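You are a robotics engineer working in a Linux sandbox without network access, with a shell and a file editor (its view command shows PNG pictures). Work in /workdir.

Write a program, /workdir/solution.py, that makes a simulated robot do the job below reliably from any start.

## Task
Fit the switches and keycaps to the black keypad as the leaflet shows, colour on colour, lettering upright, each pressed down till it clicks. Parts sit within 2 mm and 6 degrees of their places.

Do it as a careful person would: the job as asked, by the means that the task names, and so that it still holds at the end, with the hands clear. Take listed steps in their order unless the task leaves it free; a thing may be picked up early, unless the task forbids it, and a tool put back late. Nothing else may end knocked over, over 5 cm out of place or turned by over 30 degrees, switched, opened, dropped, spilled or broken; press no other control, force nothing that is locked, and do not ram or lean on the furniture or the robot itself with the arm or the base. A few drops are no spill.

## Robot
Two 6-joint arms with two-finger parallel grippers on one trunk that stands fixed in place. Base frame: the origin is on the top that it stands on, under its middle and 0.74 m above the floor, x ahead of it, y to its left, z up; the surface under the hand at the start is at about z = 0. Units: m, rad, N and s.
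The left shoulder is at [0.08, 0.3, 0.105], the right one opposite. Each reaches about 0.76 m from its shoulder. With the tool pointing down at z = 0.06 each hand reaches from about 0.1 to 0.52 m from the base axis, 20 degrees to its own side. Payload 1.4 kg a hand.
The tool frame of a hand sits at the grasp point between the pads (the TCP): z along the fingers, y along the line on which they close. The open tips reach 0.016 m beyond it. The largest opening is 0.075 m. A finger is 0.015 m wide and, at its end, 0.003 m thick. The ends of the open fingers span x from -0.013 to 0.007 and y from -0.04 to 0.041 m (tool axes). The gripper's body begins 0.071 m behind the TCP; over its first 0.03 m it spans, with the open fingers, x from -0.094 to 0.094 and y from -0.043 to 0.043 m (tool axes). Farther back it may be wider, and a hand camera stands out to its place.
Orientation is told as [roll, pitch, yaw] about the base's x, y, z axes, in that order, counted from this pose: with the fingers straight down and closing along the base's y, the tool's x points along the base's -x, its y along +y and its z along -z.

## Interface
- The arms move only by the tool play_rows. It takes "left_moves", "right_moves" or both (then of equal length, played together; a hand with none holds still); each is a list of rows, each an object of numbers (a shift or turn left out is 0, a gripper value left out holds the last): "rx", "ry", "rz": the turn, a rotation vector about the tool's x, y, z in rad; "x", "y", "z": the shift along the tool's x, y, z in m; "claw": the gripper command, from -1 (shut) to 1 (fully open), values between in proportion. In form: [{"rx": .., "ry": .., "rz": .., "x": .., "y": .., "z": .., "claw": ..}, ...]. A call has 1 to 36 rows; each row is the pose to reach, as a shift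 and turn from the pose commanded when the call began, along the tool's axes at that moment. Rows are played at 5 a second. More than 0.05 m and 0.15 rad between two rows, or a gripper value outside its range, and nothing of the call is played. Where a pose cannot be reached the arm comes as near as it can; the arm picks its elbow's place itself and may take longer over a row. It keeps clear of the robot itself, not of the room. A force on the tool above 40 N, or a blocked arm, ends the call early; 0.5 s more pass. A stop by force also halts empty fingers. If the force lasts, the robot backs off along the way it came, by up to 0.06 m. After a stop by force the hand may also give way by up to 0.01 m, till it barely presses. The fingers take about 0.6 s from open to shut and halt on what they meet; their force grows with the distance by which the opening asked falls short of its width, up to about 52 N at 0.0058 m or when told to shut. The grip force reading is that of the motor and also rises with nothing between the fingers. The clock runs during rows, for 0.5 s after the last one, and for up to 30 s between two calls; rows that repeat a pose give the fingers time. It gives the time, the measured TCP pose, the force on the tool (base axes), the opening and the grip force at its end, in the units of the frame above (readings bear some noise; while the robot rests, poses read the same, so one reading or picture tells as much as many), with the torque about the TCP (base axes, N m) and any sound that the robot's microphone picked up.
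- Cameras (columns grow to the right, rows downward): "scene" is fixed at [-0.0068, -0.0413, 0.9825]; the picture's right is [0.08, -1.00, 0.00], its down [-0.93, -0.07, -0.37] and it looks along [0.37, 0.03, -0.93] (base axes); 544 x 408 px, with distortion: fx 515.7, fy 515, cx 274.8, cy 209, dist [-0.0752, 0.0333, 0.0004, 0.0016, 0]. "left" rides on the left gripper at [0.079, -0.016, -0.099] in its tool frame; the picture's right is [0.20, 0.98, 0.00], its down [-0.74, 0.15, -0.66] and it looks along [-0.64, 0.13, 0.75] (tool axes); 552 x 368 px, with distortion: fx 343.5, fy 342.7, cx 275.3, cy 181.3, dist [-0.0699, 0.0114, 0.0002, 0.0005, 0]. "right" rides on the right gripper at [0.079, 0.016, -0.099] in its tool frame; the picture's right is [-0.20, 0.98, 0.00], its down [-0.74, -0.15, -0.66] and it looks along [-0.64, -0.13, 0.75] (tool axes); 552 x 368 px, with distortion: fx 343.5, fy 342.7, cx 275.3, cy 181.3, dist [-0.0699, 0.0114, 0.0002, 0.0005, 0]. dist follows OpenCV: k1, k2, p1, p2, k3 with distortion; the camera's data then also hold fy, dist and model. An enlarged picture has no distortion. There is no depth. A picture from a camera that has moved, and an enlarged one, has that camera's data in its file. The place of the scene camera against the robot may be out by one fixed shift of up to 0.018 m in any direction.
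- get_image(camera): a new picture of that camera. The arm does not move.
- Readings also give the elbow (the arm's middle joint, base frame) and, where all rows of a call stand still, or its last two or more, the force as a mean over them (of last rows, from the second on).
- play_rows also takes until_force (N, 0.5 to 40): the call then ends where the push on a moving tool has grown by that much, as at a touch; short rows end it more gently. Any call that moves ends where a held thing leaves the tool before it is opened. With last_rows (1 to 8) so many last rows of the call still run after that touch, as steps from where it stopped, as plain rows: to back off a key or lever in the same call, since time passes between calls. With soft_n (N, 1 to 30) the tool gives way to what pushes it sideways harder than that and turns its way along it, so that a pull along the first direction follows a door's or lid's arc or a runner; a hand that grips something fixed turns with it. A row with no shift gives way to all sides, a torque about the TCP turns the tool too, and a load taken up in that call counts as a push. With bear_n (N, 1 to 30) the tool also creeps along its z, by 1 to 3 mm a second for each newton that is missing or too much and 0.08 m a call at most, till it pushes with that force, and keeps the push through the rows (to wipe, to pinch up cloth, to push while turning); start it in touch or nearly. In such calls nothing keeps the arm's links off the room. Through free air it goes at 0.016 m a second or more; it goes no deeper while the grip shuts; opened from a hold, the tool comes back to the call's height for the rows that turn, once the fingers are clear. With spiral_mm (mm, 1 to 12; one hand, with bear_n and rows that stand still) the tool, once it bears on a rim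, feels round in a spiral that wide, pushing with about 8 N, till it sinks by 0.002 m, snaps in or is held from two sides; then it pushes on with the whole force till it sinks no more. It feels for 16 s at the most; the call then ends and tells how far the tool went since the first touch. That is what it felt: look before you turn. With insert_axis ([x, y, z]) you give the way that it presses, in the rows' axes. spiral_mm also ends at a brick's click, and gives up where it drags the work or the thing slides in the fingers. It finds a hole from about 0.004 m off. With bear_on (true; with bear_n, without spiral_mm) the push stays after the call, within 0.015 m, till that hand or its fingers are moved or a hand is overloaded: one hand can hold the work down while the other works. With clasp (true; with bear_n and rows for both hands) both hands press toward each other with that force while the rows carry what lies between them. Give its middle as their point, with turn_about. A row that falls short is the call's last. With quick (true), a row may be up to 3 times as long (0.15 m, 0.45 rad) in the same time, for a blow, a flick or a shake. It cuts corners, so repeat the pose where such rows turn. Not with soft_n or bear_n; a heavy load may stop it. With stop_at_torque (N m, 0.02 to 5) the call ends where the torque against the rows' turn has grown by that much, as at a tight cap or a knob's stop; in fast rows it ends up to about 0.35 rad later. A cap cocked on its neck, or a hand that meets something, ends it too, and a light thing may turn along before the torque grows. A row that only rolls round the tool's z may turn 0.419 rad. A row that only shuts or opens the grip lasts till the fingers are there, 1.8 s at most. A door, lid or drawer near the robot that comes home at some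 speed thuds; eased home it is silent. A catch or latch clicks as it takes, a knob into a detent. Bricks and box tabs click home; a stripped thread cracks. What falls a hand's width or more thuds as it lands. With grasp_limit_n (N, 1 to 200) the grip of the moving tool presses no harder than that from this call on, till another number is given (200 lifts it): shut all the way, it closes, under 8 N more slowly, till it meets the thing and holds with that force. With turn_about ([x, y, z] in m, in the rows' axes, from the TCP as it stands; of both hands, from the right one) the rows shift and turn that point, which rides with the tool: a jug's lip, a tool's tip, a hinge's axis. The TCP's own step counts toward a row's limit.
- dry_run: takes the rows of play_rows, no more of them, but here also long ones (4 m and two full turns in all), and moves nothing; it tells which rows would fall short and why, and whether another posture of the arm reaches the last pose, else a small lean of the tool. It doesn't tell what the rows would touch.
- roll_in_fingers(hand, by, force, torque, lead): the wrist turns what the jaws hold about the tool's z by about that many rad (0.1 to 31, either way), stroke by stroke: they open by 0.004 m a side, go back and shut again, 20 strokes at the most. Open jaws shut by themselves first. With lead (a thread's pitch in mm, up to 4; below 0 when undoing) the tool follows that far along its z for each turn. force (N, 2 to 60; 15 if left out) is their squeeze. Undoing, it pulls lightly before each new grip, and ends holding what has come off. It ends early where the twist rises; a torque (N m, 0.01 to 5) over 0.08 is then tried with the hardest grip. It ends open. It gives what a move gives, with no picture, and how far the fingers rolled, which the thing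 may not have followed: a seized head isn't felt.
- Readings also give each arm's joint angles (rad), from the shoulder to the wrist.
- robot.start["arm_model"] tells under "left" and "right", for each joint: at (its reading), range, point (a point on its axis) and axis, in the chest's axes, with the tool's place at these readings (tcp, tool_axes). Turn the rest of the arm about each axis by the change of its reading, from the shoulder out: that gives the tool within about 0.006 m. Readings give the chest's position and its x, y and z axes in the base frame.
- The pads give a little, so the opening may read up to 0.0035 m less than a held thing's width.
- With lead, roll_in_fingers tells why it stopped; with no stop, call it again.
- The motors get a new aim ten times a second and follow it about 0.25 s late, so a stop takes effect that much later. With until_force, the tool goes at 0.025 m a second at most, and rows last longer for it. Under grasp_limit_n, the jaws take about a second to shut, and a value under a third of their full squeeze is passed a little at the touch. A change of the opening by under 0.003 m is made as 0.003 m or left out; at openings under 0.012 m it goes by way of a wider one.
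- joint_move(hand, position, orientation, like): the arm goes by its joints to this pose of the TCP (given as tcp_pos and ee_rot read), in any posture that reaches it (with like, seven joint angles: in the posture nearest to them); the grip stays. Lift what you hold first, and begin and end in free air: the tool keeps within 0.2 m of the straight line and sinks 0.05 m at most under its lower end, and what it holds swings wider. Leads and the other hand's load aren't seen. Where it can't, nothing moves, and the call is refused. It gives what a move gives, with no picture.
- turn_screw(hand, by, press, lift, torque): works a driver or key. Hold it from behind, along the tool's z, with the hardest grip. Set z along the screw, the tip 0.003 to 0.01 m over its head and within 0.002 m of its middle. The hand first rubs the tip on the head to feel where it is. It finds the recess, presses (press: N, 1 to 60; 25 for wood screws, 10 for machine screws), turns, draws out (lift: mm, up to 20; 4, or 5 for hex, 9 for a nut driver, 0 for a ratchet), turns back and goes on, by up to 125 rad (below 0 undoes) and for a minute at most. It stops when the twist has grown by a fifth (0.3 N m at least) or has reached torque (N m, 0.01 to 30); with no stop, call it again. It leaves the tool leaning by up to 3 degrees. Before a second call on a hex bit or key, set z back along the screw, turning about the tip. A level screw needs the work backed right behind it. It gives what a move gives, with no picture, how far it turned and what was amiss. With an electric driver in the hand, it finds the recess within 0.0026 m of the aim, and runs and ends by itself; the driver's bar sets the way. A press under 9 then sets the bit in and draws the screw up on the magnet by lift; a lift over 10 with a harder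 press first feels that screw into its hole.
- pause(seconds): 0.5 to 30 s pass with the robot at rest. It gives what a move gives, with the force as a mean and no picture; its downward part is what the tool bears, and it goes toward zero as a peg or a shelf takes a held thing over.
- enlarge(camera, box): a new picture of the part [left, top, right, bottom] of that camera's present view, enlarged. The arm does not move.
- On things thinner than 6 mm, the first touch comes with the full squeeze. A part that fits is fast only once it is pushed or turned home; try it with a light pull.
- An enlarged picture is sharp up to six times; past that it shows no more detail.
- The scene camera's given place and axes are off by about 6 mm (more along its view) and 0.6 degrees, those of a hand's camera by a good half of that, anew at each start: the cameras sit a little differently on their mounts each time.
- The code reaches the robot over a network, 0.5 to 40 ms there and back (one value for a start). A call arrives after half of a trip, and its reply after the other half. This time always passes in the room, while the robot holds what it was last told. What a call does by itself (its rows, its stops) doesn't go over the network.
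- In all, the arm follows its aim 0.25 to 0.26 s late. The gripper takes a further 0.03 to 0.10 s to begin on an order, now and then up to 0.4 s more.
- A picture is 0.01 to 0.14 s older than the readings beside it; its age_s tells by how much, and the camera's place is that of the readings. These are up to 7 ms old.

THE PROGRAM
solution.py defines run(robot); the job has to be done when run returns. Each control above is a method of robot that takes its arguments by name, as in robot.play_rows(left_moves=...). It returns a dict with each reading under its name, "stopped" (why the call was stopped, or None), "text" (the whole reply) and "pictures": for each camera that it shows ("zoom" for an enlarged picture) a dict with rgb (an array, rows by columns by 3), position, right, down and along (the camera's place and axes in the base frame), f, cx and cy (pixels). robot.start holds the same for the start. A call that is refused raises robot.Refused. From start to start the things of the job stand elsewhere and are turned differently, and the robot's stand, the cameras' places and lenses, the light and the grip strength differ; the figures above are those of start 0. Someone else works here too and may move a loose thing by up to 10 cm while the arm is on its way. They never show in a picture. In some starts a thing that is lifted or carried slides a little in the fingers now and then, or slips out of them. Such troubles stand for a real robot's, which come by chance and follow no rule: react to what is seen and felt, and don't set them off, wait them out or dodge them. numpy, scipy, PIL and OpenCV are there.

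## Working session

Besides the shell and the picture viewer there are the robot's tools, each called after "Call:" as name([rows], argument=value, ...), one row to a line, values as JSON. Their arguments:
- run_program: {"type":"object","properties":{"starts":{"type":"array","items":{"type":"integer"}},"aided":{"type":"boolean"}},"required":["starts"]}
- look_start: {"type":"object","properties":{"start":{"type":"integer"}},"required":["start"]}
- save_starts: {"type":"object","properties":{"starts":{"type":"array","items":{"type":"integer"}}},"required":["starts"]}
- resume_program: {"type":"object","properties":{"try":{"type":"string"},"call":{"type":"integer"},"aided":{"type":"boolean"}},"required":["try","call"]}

Start 0 reads:
time_s: 0.0
left_tcp_pos: [0.3978, 0.2945, 0.115]
left_ee_rot: [-0.012, 0.002, 0.007]
left_ft_force: [0.8, -0.1, -0.1]
left_torque: [0.01, 0.0, 0.02]
left_opening: 0.0749
left_gripper_force: 0.0
left_joint angles: [0.009, 0.431, 0.0, 1.339, 1.374, 1.559, 0.016]
left_elbow: [0.1902, 0.299, 0.3451]
right_tcp_pos: [0.3982, -0.2942, 0.124]
right_ee_rot: [0.013, 0.012, -0.005]
right_ft_force: [-0.8, -0.6, 0.8]
right_torque: [0.03, 0.01, 0.0]
right_opening: 0.0749
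right_gripper_force: 0.0
right_joint angles: [0.009, 0.445, 0.0, 1.286, 1.422, 1.559, 0.014]
right_elbow: [0.194, -0.2989, 0.3432]
chest position: [0.0001, 0.0001, 0.105]
chest axes: [[1.0, 0.0, 0.0], [0.0, 1.0, 0.0], [0.0, 0.0, 1.0]]
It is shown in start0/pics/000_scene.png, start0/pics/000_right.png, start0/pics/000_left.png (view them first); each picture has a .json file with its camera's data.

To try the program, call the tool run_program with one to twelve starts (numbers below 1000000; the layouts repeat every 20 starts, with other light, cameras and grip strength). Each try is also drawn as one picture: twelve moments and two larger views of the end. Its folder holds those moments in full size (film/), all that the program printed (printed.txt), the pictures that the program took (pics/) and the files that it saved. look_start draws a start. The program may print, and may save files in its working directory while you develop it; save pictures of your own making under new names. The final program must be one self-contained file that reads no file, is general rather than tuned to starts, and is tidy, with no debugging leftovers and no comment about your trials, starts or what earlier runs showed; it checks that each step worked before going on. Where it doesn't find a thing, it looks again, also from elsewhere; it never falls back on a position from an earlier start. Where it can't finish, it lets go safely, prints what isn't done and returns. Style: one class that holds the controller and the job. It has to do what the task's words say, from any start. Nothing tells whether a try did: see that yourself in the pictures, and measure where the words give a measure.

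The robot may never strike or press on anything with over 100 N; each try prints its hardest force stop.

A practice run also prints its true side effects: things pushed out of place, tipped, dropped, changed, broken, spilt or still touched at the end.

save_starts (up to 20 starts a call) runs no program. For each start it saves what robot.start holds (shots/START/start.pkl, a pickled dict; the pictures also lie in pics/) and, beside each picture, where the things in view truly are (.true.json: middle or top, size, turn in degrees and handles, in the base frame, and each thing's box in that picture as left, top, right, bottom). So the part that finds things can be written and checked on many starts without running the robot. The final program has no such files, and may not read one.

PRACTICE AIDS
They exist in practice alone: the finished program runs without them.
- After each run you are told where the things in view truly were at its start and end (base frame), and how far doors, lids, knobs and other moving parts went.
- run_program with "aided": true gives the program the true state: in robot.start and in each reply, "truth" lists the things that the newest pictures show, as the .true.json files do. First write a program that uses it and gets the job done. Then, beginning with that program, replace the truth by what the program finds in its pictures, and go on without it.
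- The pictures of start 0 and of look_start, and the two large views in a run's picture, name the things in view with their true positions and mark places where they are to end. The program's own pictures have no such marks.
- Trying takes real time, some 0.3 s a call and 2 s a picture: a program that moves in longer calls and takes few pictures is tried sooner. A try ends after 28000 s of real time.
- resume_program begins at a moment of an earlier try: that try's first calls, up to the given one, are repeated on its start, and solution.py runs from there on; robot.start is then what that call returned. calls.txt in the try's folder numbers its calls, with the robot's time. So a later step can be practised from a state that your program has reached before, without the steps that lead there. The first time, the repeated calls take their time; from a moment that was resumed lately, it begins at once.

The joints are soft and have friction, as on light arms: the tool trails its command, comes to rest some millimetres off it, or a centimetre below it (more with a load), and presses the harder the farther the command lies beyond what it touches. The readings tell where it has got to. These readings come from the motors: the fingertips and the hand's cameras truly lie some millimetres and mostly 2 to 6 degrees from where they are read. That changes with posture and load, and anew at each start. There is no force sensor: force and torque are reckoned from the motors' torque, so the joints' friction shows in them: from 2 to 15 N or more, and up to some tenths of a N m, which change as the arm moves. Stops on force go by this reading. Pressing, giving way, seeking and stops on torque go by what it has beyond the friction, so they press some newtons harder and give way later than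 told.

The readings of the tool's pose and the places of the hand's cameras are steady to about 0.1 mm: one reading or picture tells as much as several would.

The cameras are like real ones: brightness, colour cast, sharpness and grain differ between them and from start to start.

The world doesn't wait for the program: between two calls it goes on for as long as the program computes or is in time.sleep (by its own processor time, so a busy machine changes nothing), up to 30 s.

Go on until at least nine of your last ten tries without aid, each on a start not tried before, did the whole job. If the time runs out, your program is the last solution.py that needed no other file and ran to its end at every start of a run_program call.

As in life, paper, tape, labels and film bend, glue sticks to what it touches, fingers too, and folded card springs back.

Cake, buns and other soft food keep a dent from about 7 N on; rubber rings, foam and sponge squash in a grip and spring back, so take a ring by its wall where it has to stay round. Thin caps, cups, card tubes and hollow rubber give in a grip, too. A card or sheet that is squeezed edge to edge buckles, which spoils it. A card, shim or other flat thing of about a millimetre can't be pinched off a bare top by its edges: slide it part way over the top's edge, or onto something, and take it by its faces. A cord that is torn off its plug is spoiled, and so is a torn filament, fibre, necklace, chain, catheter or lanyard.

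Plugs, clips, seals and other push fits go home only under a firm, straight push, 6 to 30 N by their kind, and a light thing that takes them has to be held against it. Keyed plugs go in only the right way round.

```bash
cd /workdir; ls -laR . | head -50; cat start0/pics/*.json; nproc; free -g; python3 -c "import cv2, numpy, scipy; print(cv2.__version__, numpy.__version__, scipy.__version__)"; pip list 2>/dev/null
```

```text
.:
total 16
drwxr-xr-x  4 agent agent 4096 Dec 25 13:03 .
drwxr-xr-x 22 root  root  4096 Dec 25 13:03 ..
drwxr-xr-x  2 agent agent 4096 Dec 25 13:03 pics
drwxr-xr-x  3 agent agent 4096 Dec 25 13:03 start0

./pics:
total 8
drwxr-xr-x 2 agent agent 4096 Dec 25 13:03 .
drwxr-xr-x 4 agent agent 4096 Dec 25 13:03 ..

./start0:
total 12
drwxr-xr-x 3 agent agent 4096 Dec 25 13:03 .
drwxr-xr-x 4 agent agent 4096 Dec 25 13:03 ..
drwxr-xr-x 2 agent agent 4096 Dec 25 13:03 pics

./start0/pics:
total 840
drwxr-xr-x 2 agent agent   4096 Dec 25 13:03 .
drwxr-xr-x 3 agent agent   4096 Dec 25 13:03 ..
-rw-r--r-- 1 agent agent    276 Jan  1  1970 000_left.json
-rw-r--r-- 1 agent agent 284659 Jan  1  1970 000_left.png
-rw-r--r-- 1 agent agent    276 Jan  1  1970 000_right.json
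-rw-r--r-- 1 agent agent 254240 Jan  1  1970 000_right.png
-rw-r--r-- 1 agent agent    276 Jan  1  1970 000_scene.json
-rw-r--r-- 1 agent agent 293335 Jan  1  1970 000_scene.png
{"position": [0.3197, 0.279, 0.2155], "right": [-0.2107, 0.9774, -0.0113], "down": [0.7369, 0.1665, 0.6553], "along": [0.6424, 0.1297, -0.7553], "f": 343.5, "cx": 275.3, "cy": 181.3, "fy": 342.7, "dist": [-0.0699, 0.0114, 0.0002, 0.0005, 0], "model": "radial", "age_s": 0.094}{"position": [0.32, -0.2792, 0.2246], "right": [0.2076, 0.9782, 0.0109], "down": [0.7441, -0.1651, 0.6473], "along": [0.6349, -0.1262, -0.7622], "f": 343.5, "cx": 275.3, "cy": 181.3, "fy": 342.7, "dist": [-0.0699, 0.0114, 0.0002, 0.0005, 0], "model": "radial", "age_s": 0.104}{"position": [-0.0068, -0.0413, 0.9825], "right": [0.0787, -0.9969, 0.0], "down": [-0.925, -0.073, -0.3729], "along": [0.3718, 0.0294, -0.9279], "f": 515.7, "cx": 274.8, "cy": 209.0, "fy": 515.0, "dist": [-0.0752, 0.0333, 0.0004, 0.0016, 0], "model": "radial", "age_s": 0.099}2
               total        used        free      shared  buff/cache   available
Mem:               3           0           3           0           0           3
Swap:              0           0           0
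4.12.0 2.3.5 1.16.1
```

View /workdir/start0/pics/000_scene.png

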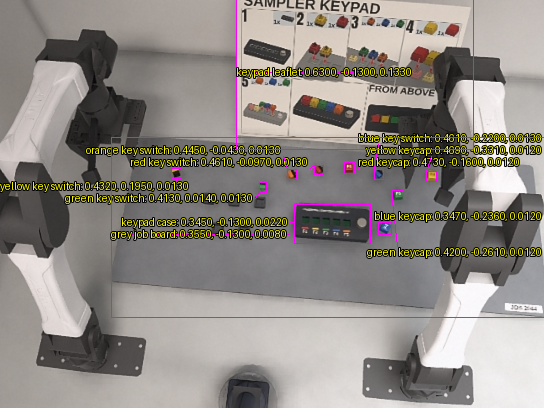

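View /workdir/start0/pics/000_right.png

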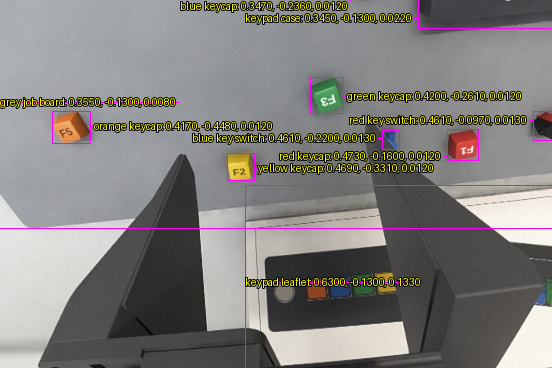

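View /workdir/start0/pics/000_left.png

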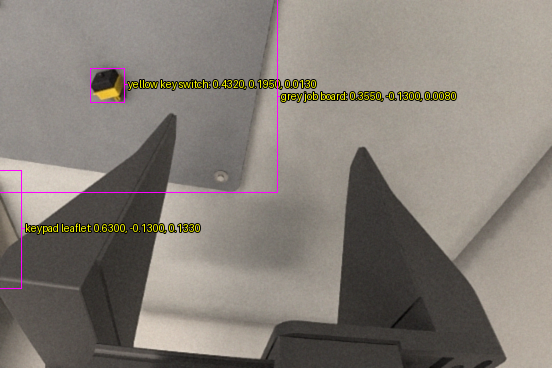

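Call:
save_starts(starts=[0,1,2,3,4,5,6,7,8,9,10,11,12,13,14,15,16,17,18,19])

```text
shots/0: start.pkl, pics/000_scene.true.json, pics/000_right.true.json, pics/000_left.true.json
shots/1: start.pkl, pics/000_scene.true.json, pics/000_right.true.json, pics/000_left.true.json
shots/2: start.pkl, pics/000_scene.true.json, pics/000_right.true.json, pics/000_left.true.json
shots/3: start.pkl, pics/000_scene.true.json, pics/000_right.true.json, pics/000_left.true.json
shots/4: start.pkl, pics/000_scene.true.json, pics/000_right.true.json, pics/000_left.true.json
shots/5: start.pkl, pics/000_scene.true.json, pics/000_right.true.json, pics/000_left.true.json
shots/6: start.pkl, pics/000_scene.true.json, pics/000_right.true.json, pics/000_left.true.json
shots/7: start.pkl, pics/000_scene.true.json, pics/000_right.true.json, pics/000_left.true.json
shots/8: start.pkl, pics/000_scene.true.json, pics/000_right.true.json, pics/000_left.true.json
shots/9: start.pkl, pics/000_scene.true.json, pics/000_right.true.json, pics/000_left.true.json
shots/10: start.pkl, pics/000_scene.true.json, pics/000_right.true.json, pics/000_left.true.json
shots/11: start.pkl, pics/000_scene.true.json, pics/000_right.true.json, pics/000_left.true.json
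shots/12: start.pkl, pics/000_scene.true.json, pics/000_right.true.json, pics/000_left.true.json
shots/13: start.pkl, pics/000_scene.true.json, pics/000_right.true.json, pics/000_left.true.json
shots/14: start.pkl, pics/000_scene.true.json, pics/000_right.true.json, pics/000_left.true.json
shots/15: start.pkl, pics/000_scene.true.json, pics/000_right.true.json, pics/000_left.true.json
shots/16: start.pkl, pics/000_scene.true.json, pics/000_right.true.json, pics/000_left.true.json
shots/17: start.pkl, pics/000_scene.true.json, pics/000_right.true.json, pics/000_left.true.json
shots/18: start.pkl, pics/000_scene.true.json, pics/000_right.true.json, pics/000_left.true.json
shots/19: start.pkl, pics/000_scene.true.json, pics/000_right.true.json, pics/000_left.true.json
```

Call:
look_start(start=1)

```text
time_s: 0.0
left_tcp_pos: [0.3977, 0.2933, 0.1174]
left_ee_rot: [-0.012, 0.005, 0.0]
left_ft_force: [-1.1, 0.3, -0.2]
left_torque: [-0.02, 0.0, -0.06]
left_opening: 0.0751
left_gripper_force: 0.0
left_joint angles: [0.012, 0.433, 0.0, 1.328, 1.386, 1.559, 0.012]
left_elbow: [0.1908, 0.298, 0.345]
right_tcp_pos: [0.3973, -0.2941, 0.125]
right_ee_rot: [0.011, 0.012, -0.004]
right_ft_force: [-0.4, 1.0, -0.2]
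right_torque: [0.0, 0.01, -0.05]
right_opening: 0.0751
right_gripper_force: 0.1
right_joint angles: [0.01, 0.442, 0.0, 1.286, 1.426, 1.56, 0.014]
right_elbow: [0.1931, -0.299, 0.3441]
chest position: [0.0, -0.0, 0.1051]
chest axes: [[1.0, 0.0, 0.0], [0.0, 1.0, 0.0], [0.0, 0.0, 1.0]]
pictures: runs/002_start1/pics/000_scene.png, runs/002_start1/pics/000_right.png, runs/002_start1/pics/000_left.png
```

```bash
cd /workdir; cat shots/0/pics/000_scene.true.json; echo; cat shots/0/pics/000_right.true.json; echo; ls shots/0/pics; python3 -c "
import pickle
s=pickle.load(open('shots/0/start.pkl','rb'))
for k,v in s.items():
    if k=='pictures':
        for c,p in v.items(): print(c,{a:(b if a!='rgb' else b.shape) for a,b in p.items()})
    else: print(k,':',v)
"
```

```text
{"time_s": 0.0, "things": [{"name": "red key switch", "centre": [0.461, -0.097, 0.013], "size": [0.016, 0.016, 0.022], "yaw": 127.0, "tilt": 102, "foot_top_z": [0.003, 0.023], "box": [314, 165, 323, 174]}, {"name": "red keycap", "centre": [0.473, -0.16, 0.012], "size": [0.018, 0.018, 0.012], "yaw": -84.0, "tilt": 0, "foot_top_z": [0.006, 0.018], "box": [344, 162, 354, 173]}, {"name": "yellow key switch", "centre": [0.432, 0.195, 0.013], "size": [0.016, 0.016, 0.022], "yaw": 24.0, "tilt": 102, "foot_top_z": [0.003, 0.023], "box": [171, 168, 181, 178]}, {"name": "yellow keycap", "centre": [0.469, -0.331, 0.012], "size": [0.018, 0.018, 0.012], "yaw": 88.0, "tilt": 0, "foot_top_z": [0.006, 0.018], "box": [426, 171, 436, 181]}, {"name": "green key switch", "centre": [0.413, 0.014, 0.013], "size": [0.016, 0.016, 0.022], "yaw": -179.0, "tilt": 102, "foot_top_z": [0.003, 0.023], "box": [259, 182, 266, 192]}, {"name": "green keycap", "centre": [0.42, -0.261, 0.012], "size": [0.018, 0.018, 0.012], "yaw": -77.0, "tilt":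 0, "foot_top_z": [0.006, 0.018], "box": [392, 190, 403, 201]}, {"name": "blue key switch", "centre": [0.461, -0.22, 0.013], "size": [0.016, 0.016, 0.022], "yaw": 138.0, "tilt": 102, "foot_top_z": [0.003, 0.023], "box": [374, 169, 383, 179]}, {"name": "blue keycap", "centre": [0.347, -0.236, 0.012], "size": [0.018, 0.018, 0.012], "yaw": -26.0, "tilt": 0, "foot_top_z": [0.006, 0.018], "box": [378, 222, 391, 234]}, {"name": "orange key switch", "centre": [0.445, -0.043, 0.013], "size": [0.016, 0.016, 0.022], "yaw": 119.0, "tilt": 102, "foot_top_z": [0.003, 0.023], "box": [287, 169, 296, 179]}, {"name": "orange keycap", "centre": [0.417, -0.448, 0.012], "size": [0.018, 0.018, 0.012], "yaw": 95.0, "tilt": 0, "foot_top_z": [0.006, 0.018]}, {"name": "keypad case", "centre": [0.345, -0.13, 0.022], "size": [0.144, 0.064, 0.031], "yaw": -90.0, "tilt": 0, "foot_top_z": [0.006, 0.037], "box": [294, 204, 370, 243]}, {"name": "grey job board", "centre": [0.355, -0.13, 0.008], "size": [0.84, 0.32, 0.015], "yaw": -90.0, "tilt": 0, "foot_top_z": [0.0, 0.015], "box": [111, 137, 549, 317]}, {"name": "keypad leaflet", "centre": [0.63, -0.13, 0.133], "size": [0.42, 0.193, 0.265], "yaw": -90.0, "tilt": 0, "foot_top_z": [0.0, 0.265], "box": [236, -6, 473, 149]}]}
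{"time_s": 0.0, "things": [{"name": "red key switch", "centre": [0.461, -0.097, 0.013], "size": [0.016, 0.016, 0.022], "yaw": 127.0, "tilt": 102, "foot_top_z": [0.003, 0.023], "box": [533, 111, 561, 140]}, {"name": "red keycap", "centre": [0.473, -0.16, 0.012], "size": [0.018, 0.018, 0.012], "yaw": -84.0, "tilt": 0, "foot_top_z": [0.006, 0.018], "box": [447, 129, 478, 160]}, {"name": "yellow key switch", "centre": [0.432, 0.195, 0.013], "size": [0.016, 0.016, 0.022], "yaw": 24.0, "tilt": 102, "foot_top_z": [0.003, 0.023]}, {"name": "yellow keycap", "centre": [0.469, -0.331, 0.012], "size": [0.018, 0.018, 0.012], "yaw": 88.0, "tilt": 0, "foot_top_z": [0.006, 0.018], "box": [227, 153, 254, 180]}, {"name": "green key switch", "centre": [0.413, 0.014, 0.013], "size": [0.016, 0.016, 0.022], "yaw": -179.0, "tilt": 102, "foot_top_z": [0.003, 0.023]}, {"name": "green keycap", "centre": [0.42, -0.261, 0.012], "size": [0.018, 0.018, 0.012], "yaw": -77.0, "tilt": 0, "foot_top_z": [0.006, 0.018], "box": [310, 77, 343, 113]}, {"name": "blue key switch", "centre": [0.461, -0.22, 0.013], "size": [0.016, 0.016, 0.022], "yaw": 138.0, "tilt": 102, "foot_top_z": [0.003, 0.023], "box": [382, 130, 399, 149]}, {"name": "blue keycap", "centre": [0.347, -0.236, 0.012], "size": [0.018, 0.018, 0.012], "yaw": -26.0, "tilt": 0, "foot_top_z": [0.006, 0.018], "box": [354, -15, 375, -8]}, {"name": "orange key switch", "centre": [0.445, -0.043, 0.013], "size": [0.016, 0.016, 0.022], "yaw": 119.0, "tilt": 102, "foot_top_z": [0.003, 0.023]}, {"name": "orange keycap", "centre": [0.417, -0.448, 0.012], "size": [0.018, 0.018, 0.012], "yaw": 95.0, "tilt": 0, "foot_top_z": [0.006, 0.018], "box": [52, 111, 90, 143]}, {"name": "keypad case", "centre": [0.345, -0.13, 0.022], "size": [0.144, 0.064, 0.031], "yaw":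 -90.0, "tilt": 0, "foot_top_z": [0.006, 0.037], "box": [418, -13, 558, 28]}, {"name": "grey job board", "centre": [0.355, -0.13, 0.008], "size": [0.84, 0.32, 0.015], "yaw": -90.0, "tilt": 0, "foot_top_z": [0.0, 0.015], "box": [-9, -7, 561, 228]}, {"name": "keypad leaflet", "centre": [0.63, -0.13, 0.133], "size": [0.42, 0.193, 0.265], "yaw": -90.0, "tilt": 0, "foot_top_z": [0.0, 0.265], "box": [245, 185, 561, 378]}]}
000_left.json
000_left.png
000_left.true.json
000_right.json
000_right.png
000_right.true.json
000_scene.json
000_scene.png
000_scene.true.json
stopped : None
text : time_s: 0.0
left_tcp_pos: [0.3978, 0.2945, 0.115]
left_ee_rot: [-0.012, 0.002, 0.007]
left_ft_force: [0.8, -0.1, -0.1]
left_torque: [0.01, 0.0, 0.02]
left_opening: 0.0749
left_gripper_force: 0.0
left_joint angles: [0.009, 0.431, 0.0, 1.339, 1.374, 1.559, 0.016]
left_elbow: [0.1902, 0.299, 0.3451]
right_tcp_pos: [0.3982, -0.2942, 0.124]
right_ee_rot: [0.013, 0.012, -0.005]
right_ft_force: [-0.8, -0.6, 0.8]
right_torque: [0.03, 0.01, 0.0]
right_opening: 0.0749
right_gripper_force: 0.0
right_joint angles: [0.009, 0.445, 0.0, 1.286, 1.422, 1.559, 0.014]
right_elbow: [0.194, -0.2989, 0.3432]
chest position: [0.0001, 0.0001, 0.105]
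chest axes: [[1.0, 0.0, 0.0], [0.0, 1.0, 0.0], [0.0, 0.0, 1.0]]
time_s : 0.0
left_tcp_pos : [0.3978, 0.2945, 0.115]
left_ee_rot : [-0.012, 0.002, 0.007]
left_ft_force : [0.8, -0.1, -0.1]
left_torque : [0.01, 0.0, 0.02]
left_opening : 0.0749
left_gripper_force : 0.0
left_joint angles : [0.009, 0.431, 0.0, 1.339, 1.374, 1.559, 0.016]
left_elbow : [0.1902, 0.299, 0.3451]
right_tcp_pos : [0.3982, -0.2942, 0.124]
right_ee_rot : [0.013, 0.012, -0.005]
right_ft_force : [-0.8, -0.6, 0.8]
right_torque : [0.03, 0.01, 0.0]
right_opening : 0.0749
right_gripper_force : 0.0
right_joint angles : [0.009, 0.445, 0.0, 1.286, 1.422, 1.559, 0.014]
right_elbow : [0.194, -0.2989, 0.3432]
chest position : [0.0001, 0.0001, 0.105]
chest axes : [[1.0, 0.0, 0.0], [0.0, 1.0, 0.0], [0.0, 0.0, 1.0]]
scene {'position': array([-0.0068, -0.0413,  0.9825]), 'right': array([ 0.0787, -0.9969,  0.    ]), 'down': array([-0.925 , -0.073 , -0.3729]), 'along': array([ 0.3718,  0.0294, -0.9279]), 'f': 515.7, 'cx': 274.8, 'cy': 209.0, 'fy': 515.0, 'dist': array([-0.0752,  0.0333,  0.0004,  0.0016,  0.    ]), 'model': 'radial', 'age_s': 0.099, 'rgb': (408, 544, 3)}
right {'position': array([ 0.32  , -0.2792,  0.2246]), 'right': array([0.2076, 0.9782, 0.0109]), 'down': array([ 0.7441, -0.1651,  0.6473]), 'along': array([ 0.6349, -0.1262, -0.7622]), 'f': 343.5, 'cx': 275.3, 'cy': 181.3, 'fy': 342.7, 'dist': array([-0.0699,  0.0114,  0.0002,  0.0005,  0.    ]), 'model': 'radial', 'age_s': 0.104, 'rgb': (368, 552, 3)}
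left {'position': array([0.3197, 0.279 , 0.2155]), 'right': array([-0.2107,  0.9774, -0.0113]), 'down': array([0.7369, 0.1665, 0.6553]), 'along': array([ 0.6424,  0.1297, -0.7553]), 'f': 343.5, 'cx': 275.3, 'cy': 181.3, 'fy': 342.7, 'dist': array([-0.0699,  0.0114,  0.0002,  0.0005,  0.    ]), 'model': 'radial', 'age_s': 0.094, 'rgb': (368, 552, 3)}
arm_model : {'left': {'at': [0.00838, 0.43022, 0.0, 1.33919, 1.37323, 1.55858, 0.01553], 'range': [[-2.58309, 3.01942], [-1.53589, 2.05949], [0.0, 0.0], [0.03491, 3.05433], [-1.53589, 1.53589], [0.03491, 3.10669], [-2.05949, 2.05949]], 'point': [[0.06, 0.3, -0.0409], [0.08, 0.2998, 0.0], [0.08, 0.2998, 0.0], [0.1901, 0.2989, 0.24], [0.4421, 0.2968, 0.2504], [0.4815, 0.2965, 0.1764], [0.442, 0.2964, 0.1411]], 'axis': [[0.0, 0.0, -1.0], [0.0084, 1.0, 0.0], [0.0, 0.0, 0.0], [0.0084, 1.0, 0.0], [0.0084, 1.0, 0.0], [1.0, -0.0084, -0.001], [0.0012, 0.0122, 0.9999]], 'slides': [False, False, False, False, False, False, False], 'tcp': [0.3979, 0.2944, 0.0102], 'tool_axes': [[-1.0, -0.0072, 0.0012], [-0.0072, 0.9999, -0.0122], [-0.0012, -0.0122, -0.9999]]}, 'right': {'at': [0.00942, 0.44454, 0.0, 1.28543, 1.42297, 1.55823, 0.01449], 'range': [[-2.58309, 3.01942], [-1.53589, 2.05949], [0.0, 0.0], [0.03491, 3.05433], [-1.53589, 1.53589], [0.03491, 3.10669], [-2.05949, 2.05949]], 'point': [[0.06, -0.3, -0.0409], [0.08, -0.2998, 0.0], [0.08, -0.2998, 0.0], [0.1935, -0.2987, 0.2384], [0.4449, -0.2964, 0.2588], [0.4836, -0.296, 0.1843], [0.4437, -0.296, 0.1495]], 'axis': [[0.0, 0.0, 1.0], [-0.0094, 1.0, 0.0], [0.0, 0.0, 0.0], [-0.0094, 1.0, 0.0], [-0.0094, 1.0, 0.0], [-0.9999, -0.0094, 0.0114], [-0.0115, 0.0125, -0.9999]], 'slides': [False, False, False, False, False, False, False], 'tcp': [0.3982, -0.2941, 0.019], 'tool_axes': [[-0.9999, 0.0052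, 0.0116], [0.0053, 0.9999, 0.0124], [-0.0115, 0.0125, -0.9999]]}}
```

View /workdir/runs/002_start1/pics/000_scene.png

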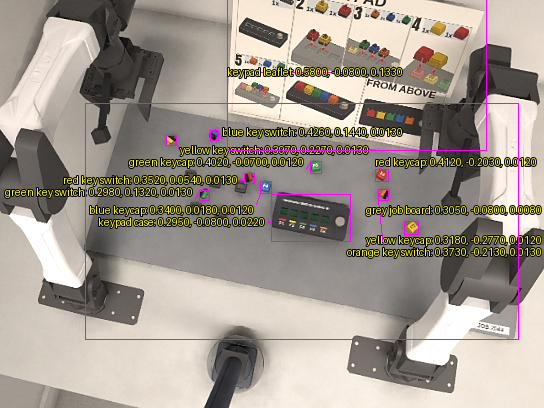

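```bash
cd /workdir; cat > solution.py <<'EOF'
def run(robot):
    for box in ([230,0,480,160],[236,0,356,80],[350,0,480,90],[236,70,356,150],[350,70,480,160],[285,190,385,260],[240,160,310,215],[300,150,400,210]):
        r=robot.enlarge(camera="scene",box=box)
        p=r["pictures"]
        print(r["text"][:600], {k:{a:(b if a!='rgb' else b.shape) for a,b in v.items()} for k,v in p.items()})
    r=robot.enlarge(camera="left",box=[70,55,150,115])
    r=robot.enlarge(camera="right",box=[300,70,380,130])
    print(dir(robot))
EOF
```

```text
(no output)
```

Call:
run_program(starts=[0], aided=true)

```text
start 0: the program ran to its end; ended at 0 s after 10 calls; force stops 0; side effects: none; picture: runs/003_start0/film.png
truly, at the start (base frame, m): red key switch middle [0.461, -0.097, 0.013], turned 127.0 degrees; red keycap middle [0.473, -0.16, 0.012], turned -84.0 degrees; yellow key switch middle [0.432, 0.195, 0.013], turned 24.0 degrees; yellow keycap middle [0.469, -0.331, 0.012], turned 88.0 degrees; green key switch middle [0.413, 0.014, 0.013], turned -179.0 degrees; green keycap middle [0.42, -0.261, 0.012], turned -77.0 degrees; blue key switch middle [0.461, -0.22, 0.013], turned 138.0 degrees; blue keycap middle [0.347, -0.236, 0.012], turned -26.0 degrees; orange key switch middle [0.445, -0.043, 0.013], turned 119.0 degrees; orange keycap middle [0.417, -0.448, 0.012], turned 95.0 degrees; keypad case middle [0.345, -0.13, 0.022], turned -90.0 degrees; grey job board middle [0.355, -0.13, 0.008], turned -90.0 degrees; keypad leaflet middle [0.63, -0.13, 0.133], turned -90.0 degrees
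truly, at the end (base frame, m): red key switch middle [0.461, -0.097, 0.013], turned 127.0 degrees; red keycap middle [0.473, -0.16, 0.012], turned -84.0 degrees; yellow key switch middle [0.432, 0.195, 0.013], turned 24.0 degrees; yellow keycap middle [0.469, -0.331, 0.012], turned 88.0 degrees; green key switch middle [0.413, 0.014, 0.013], turned -179.0 degrees; green keycap middle [0.42, -0.261, 0.012], turned -77.0 degrees; blue key switch middle [0.461, -0.22, 0.013], turned 138.0 degrees; blue keycap middle [0.347, -0.236, 0.012], turned -26.0 degrees; orange key switch middle [0.445, -0.043, 0.013], turned 119.0 degrees; orange keycap middle [0.417, -0.448, 0.012], turned 95.0 degrees; keypad case middle [0.345, -0.13, 0.022], turned -90.0 degrees; grey job board middle [0.355, -0.13, 0.008], turned -90.0 degrees; keypad leaflet middle [0.63, -0.13, 0.133], turned -90.0 degrees
, -0.073 , -0.3729]), 'along': array([ 0.3718,  0.0294, -0.9279]), 'f': 2306.6, 'cx': 176.4, 'cy': 969.3, 'age_s': 0.082, 'rgb': (410, 544, 3)}}
4.07 times; it has an f, cx and cy of its own {'zoom': {'position': array([-0.0068, -0.0413,  0.9825]), 'right': array([ 0.0787, -0.9969,  0.    ]), 'down': array([-0.925 , -0.073 , -0.3729]), 'along': array([ 0.3718,  0.0294, -0.9279]), 'f': 2098.2, 'cx': -307.4, 'cy': 883.2, 'age_s': 0.079, 'rgb': (410, 544, 3)}}
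4.50 times; it has an f, cx and cy of its own {'zoom': {'position': array([-0.0068, -0.0413,  0.9825]), 'right': array([ 0.0787, -0.9969,  0.    ]), 'down': array([-0.925 , -0.073 , -0.3729]), 'along': array([ 0.3718,  0.0294, -0.9279]), 'f': 2322.9, 'cx': 176.1, 'cy': 653.5, 'age_s': 0.076, 'rgb': (410, 544, 3)}}
4.09 times; it has an f, cx and cy of its own {'zoom': {'position': array([-0.0068, -0.0413,  0.9825]), 'right': array([ 0.0787, -0.9969,  0.    ]), 'down': array([-0.925 , -0.073 , -0.3729]), 'along': array([ 0.3718,  0.0294, -0.9279]), 'f': 2111.7, 'cx': -308.3, 'cy': 594.8, 'age_s': 0.096, 'rgb': (410, 544, 3)}}
5.43 times; it has an f, cx and cy of its own {'zoom': {'position': array([-0.0068, -0.0413,  0.9825]), 'right': array([ 0.0787, -0.9969,  0.    ]), 'down': array([-0.925 , -0.073 , -0.3729]), 'along': array([ 0.3718,  0.0294, -0.9279]), 'f': 2797.7, 'cx': -55.5, 'cy': 117.5, 'age_s': 0.093, 'rgb': (410, 544, 3)}}
7.42 times; it has an f, cx and cy of its own {'zoom': {'position': array([-0.0068, -0.0413,  0.9825]), 'right': array([ 0.0787, -0.9969,  0.    ]), 'down': array([-0.925 , -0.073 , -0.3729]), 'along': array([ 0.3718,  0.0294, -0.9279]), 'f': 3826.8, 'cx': 270.6, 'cy': 364.7, 'age_s': 0.09, 'rgb': (410, 544, 3)}}
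5.41 times; it has an f, cx and cy of its own {'zoom': {'position': array([-0.0068, -0.0413,  0.9825]), 'right': array([ 0.0787, -0.9969,  0.    ]), 'down': array([-0.925 , -0.073 , -0.3729]), 'along': array([ 0.3718,  0.0294, -0.9279]), 'f': 2790.6, 'cx': -136.3, 'cy': 362.5, 'age_s': 0.076, 'rgb': (410, 544, 3)}}
['Refused', '__class__', '__delattr__', '__dict__', '__dir__', '__doc__', '__eq__', '__firstlineno__', '__format__', '__ge__', '__getattr__', '__getattribute__', '__getstate__', '__gt__', '__hash__', '__init__', '__init_subclass__', '__le__', '__lt__', '__module__', '__ne__', '__new__', '__reduce__', '__reduce_ex__', '__repr__', '__setattr__', '__sizeof__', '__static_attributes__', '__str__', '__subclasshook__', '__weakref__', '_answer', '_n', 'start']
```

```bash
cd /workdir; ls runs/003_start0 runs/003_start0/*/; cat runs/003_start0/calls.txt; head -c 1500 runs/003_start0/printed.txt
cat > mont.py <<'EOF'
import sys, cv2, numpy as np
# usage: mont.py out cols scale files...
out=sys.argv[1]; cols=int(sys.argv[2]); sc=float(sys.argv[3]); fs=sys.argv[4:]
ims=[]
for f in fs:
    im=cv2.imread(f)
    im=cv2.resize(im,None,fx=sc,fy=sc,interpolation=cv2.INTER_AREA if sc<1 else cv2.INTER_CUBIC)
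    cv2.putText(im,'/'.join(f.split('/')[-3:]).replace('/pics','')[-30:],(3,12),0,0.4,(0,0,255),1)
    ims.append(im)
H=max(i.shape[0] for i in ims); W=max(i.shape[1] for i in ims)
rows=(len(ims)+cols-1)//cols
M=np.zeros((H*rows,W*cols,3),np.uint8)
for k,i in enumerate(ims):
    r,c=divmod(k,cols); M[r*H:r*H+i.shape[0],c*W:c*W+i.shape[1]]=i
cv2.imwrite(out,M)
EOF
mkdir -p v; P=runs/003_start0/pics; python3 mont.py v/a.png 2 1.3 $P/00[2-5]*zoom*.png;  python3 mont.py v/b.png 3 1 $P/00[6-9]*.png $P/010*.png $P/001*.png
```

```text
runs/003_start0:
calls.txt
film
film.png
pics
printed.txt
solution.py

runs/003_start0/film/:
00_0s.png
01_0s.png
02_0s.png
03_0s.png
04_0s.png
05_0s.png
06_0s.png
07_0s.png
08_0s.png
09_0s.png
10_0s.png
11_0s.png

runs/003_start0/pics/:
000_left.json
000_left.png
000_right.json
000_right.png
000_scene.json
000_scene.png
001_zoom.json
001_zoom.png
002_zoom.json
002_zoom.png
003_zoom.json
003_zoom.png
004_zoom.json
004_zoom.png
005_zoom.json
005_zoom.png
006_zoom.json
006_zoom.png
007_zoom.json
007_zoom.png
008_zoom.json
008_zoom.png
009_zoom.json
009_zoom.png
010_zoom.json
010_zoom.png
1 0.0 s enlarge
2 0.1 s enlarge
3 0.1 s enlarge
4 0.1 s enlarge
5 0.1 s enlarge
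6 0.2 s enlarge
7 0.2 s enlarge
8 0.2 s enlarge
9 0.2 s enlarge
10 0.3 s enlarge
2.14 times; it has an f, cx and cy of its own {'zoom': {'position': array([-0.0068, -0.0413,  0.9825]), 'right': array([ 0.0787, -0.9969,  0.    ]), 'down': array([-0.925 , -0.073 , -0.3729]), 'along': array([ 0.3718,  0.0294, -0.9279]), 'f': 1101.4, 'cx': 97.1, 'cy': 464.9, 'age_s': 0.086, 'rgb': (410, 544, 3)}}
4.47 times; it has an f, cx and cy of its own {'zoom': {'position': array([-0.0068, -0.0413,  0.9825]), 'right': array([ 0.0787, -0.9969,  0.    ]), 'down': array([-0.925 , -0.073 , -0.3729]), 'along': array([ 0.3718,  0.0294, -0.9279]), 'f': 2306.6, 'cx': 176.4, 'cy': 969.3, 'age_s': 0.082, 'rgb': (410, 544, 3)}}
4.07 times; it has an f, cx and cy of its own {'zoom': {'position': array([-0.0068, -0.0413,  0.9825]), 'right': array([ 0.0787, -0.9969,  0.    ]), 'down': array([-0.925 , -0.073 , -0.3729]), 'along': array([ 0.3718,  0.0294, -0.9279]), 'f': 2098.2, 'cx': -307.4, 'cy': 883.2, 'age_s': 0.079, 'rgb': (410, 544, 3)}}
4.50 times; it has an f, cx and cy of its own {'zoom': {'position': array([-0.0068, -0.0413,  0.9825]), 'right': array([ 0.0787, -0.9969,  0.    ]), 'down': array([-0.925 , -0.073 , -0.3729]), 'along': array([ 0.3718,  0.0294, -0.9279]), 'f': 2322.9, 'cx': 176.1, 'cy': 653.5, 'age_s': 0.076, 'rgb': (410, 544, 3)}}
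4.09 times; it has an f, cx and cy of its own {'zoom': {'position': array([-0.0068, -0.0413,  0.9825]), 'right': array([ 0.0787, -0.9969,  0.    ]), 'down': array([-0.925 , -0.073 , -0.3729]), 'along': array([ 0.3718,  0.0294, -0.9279])
```

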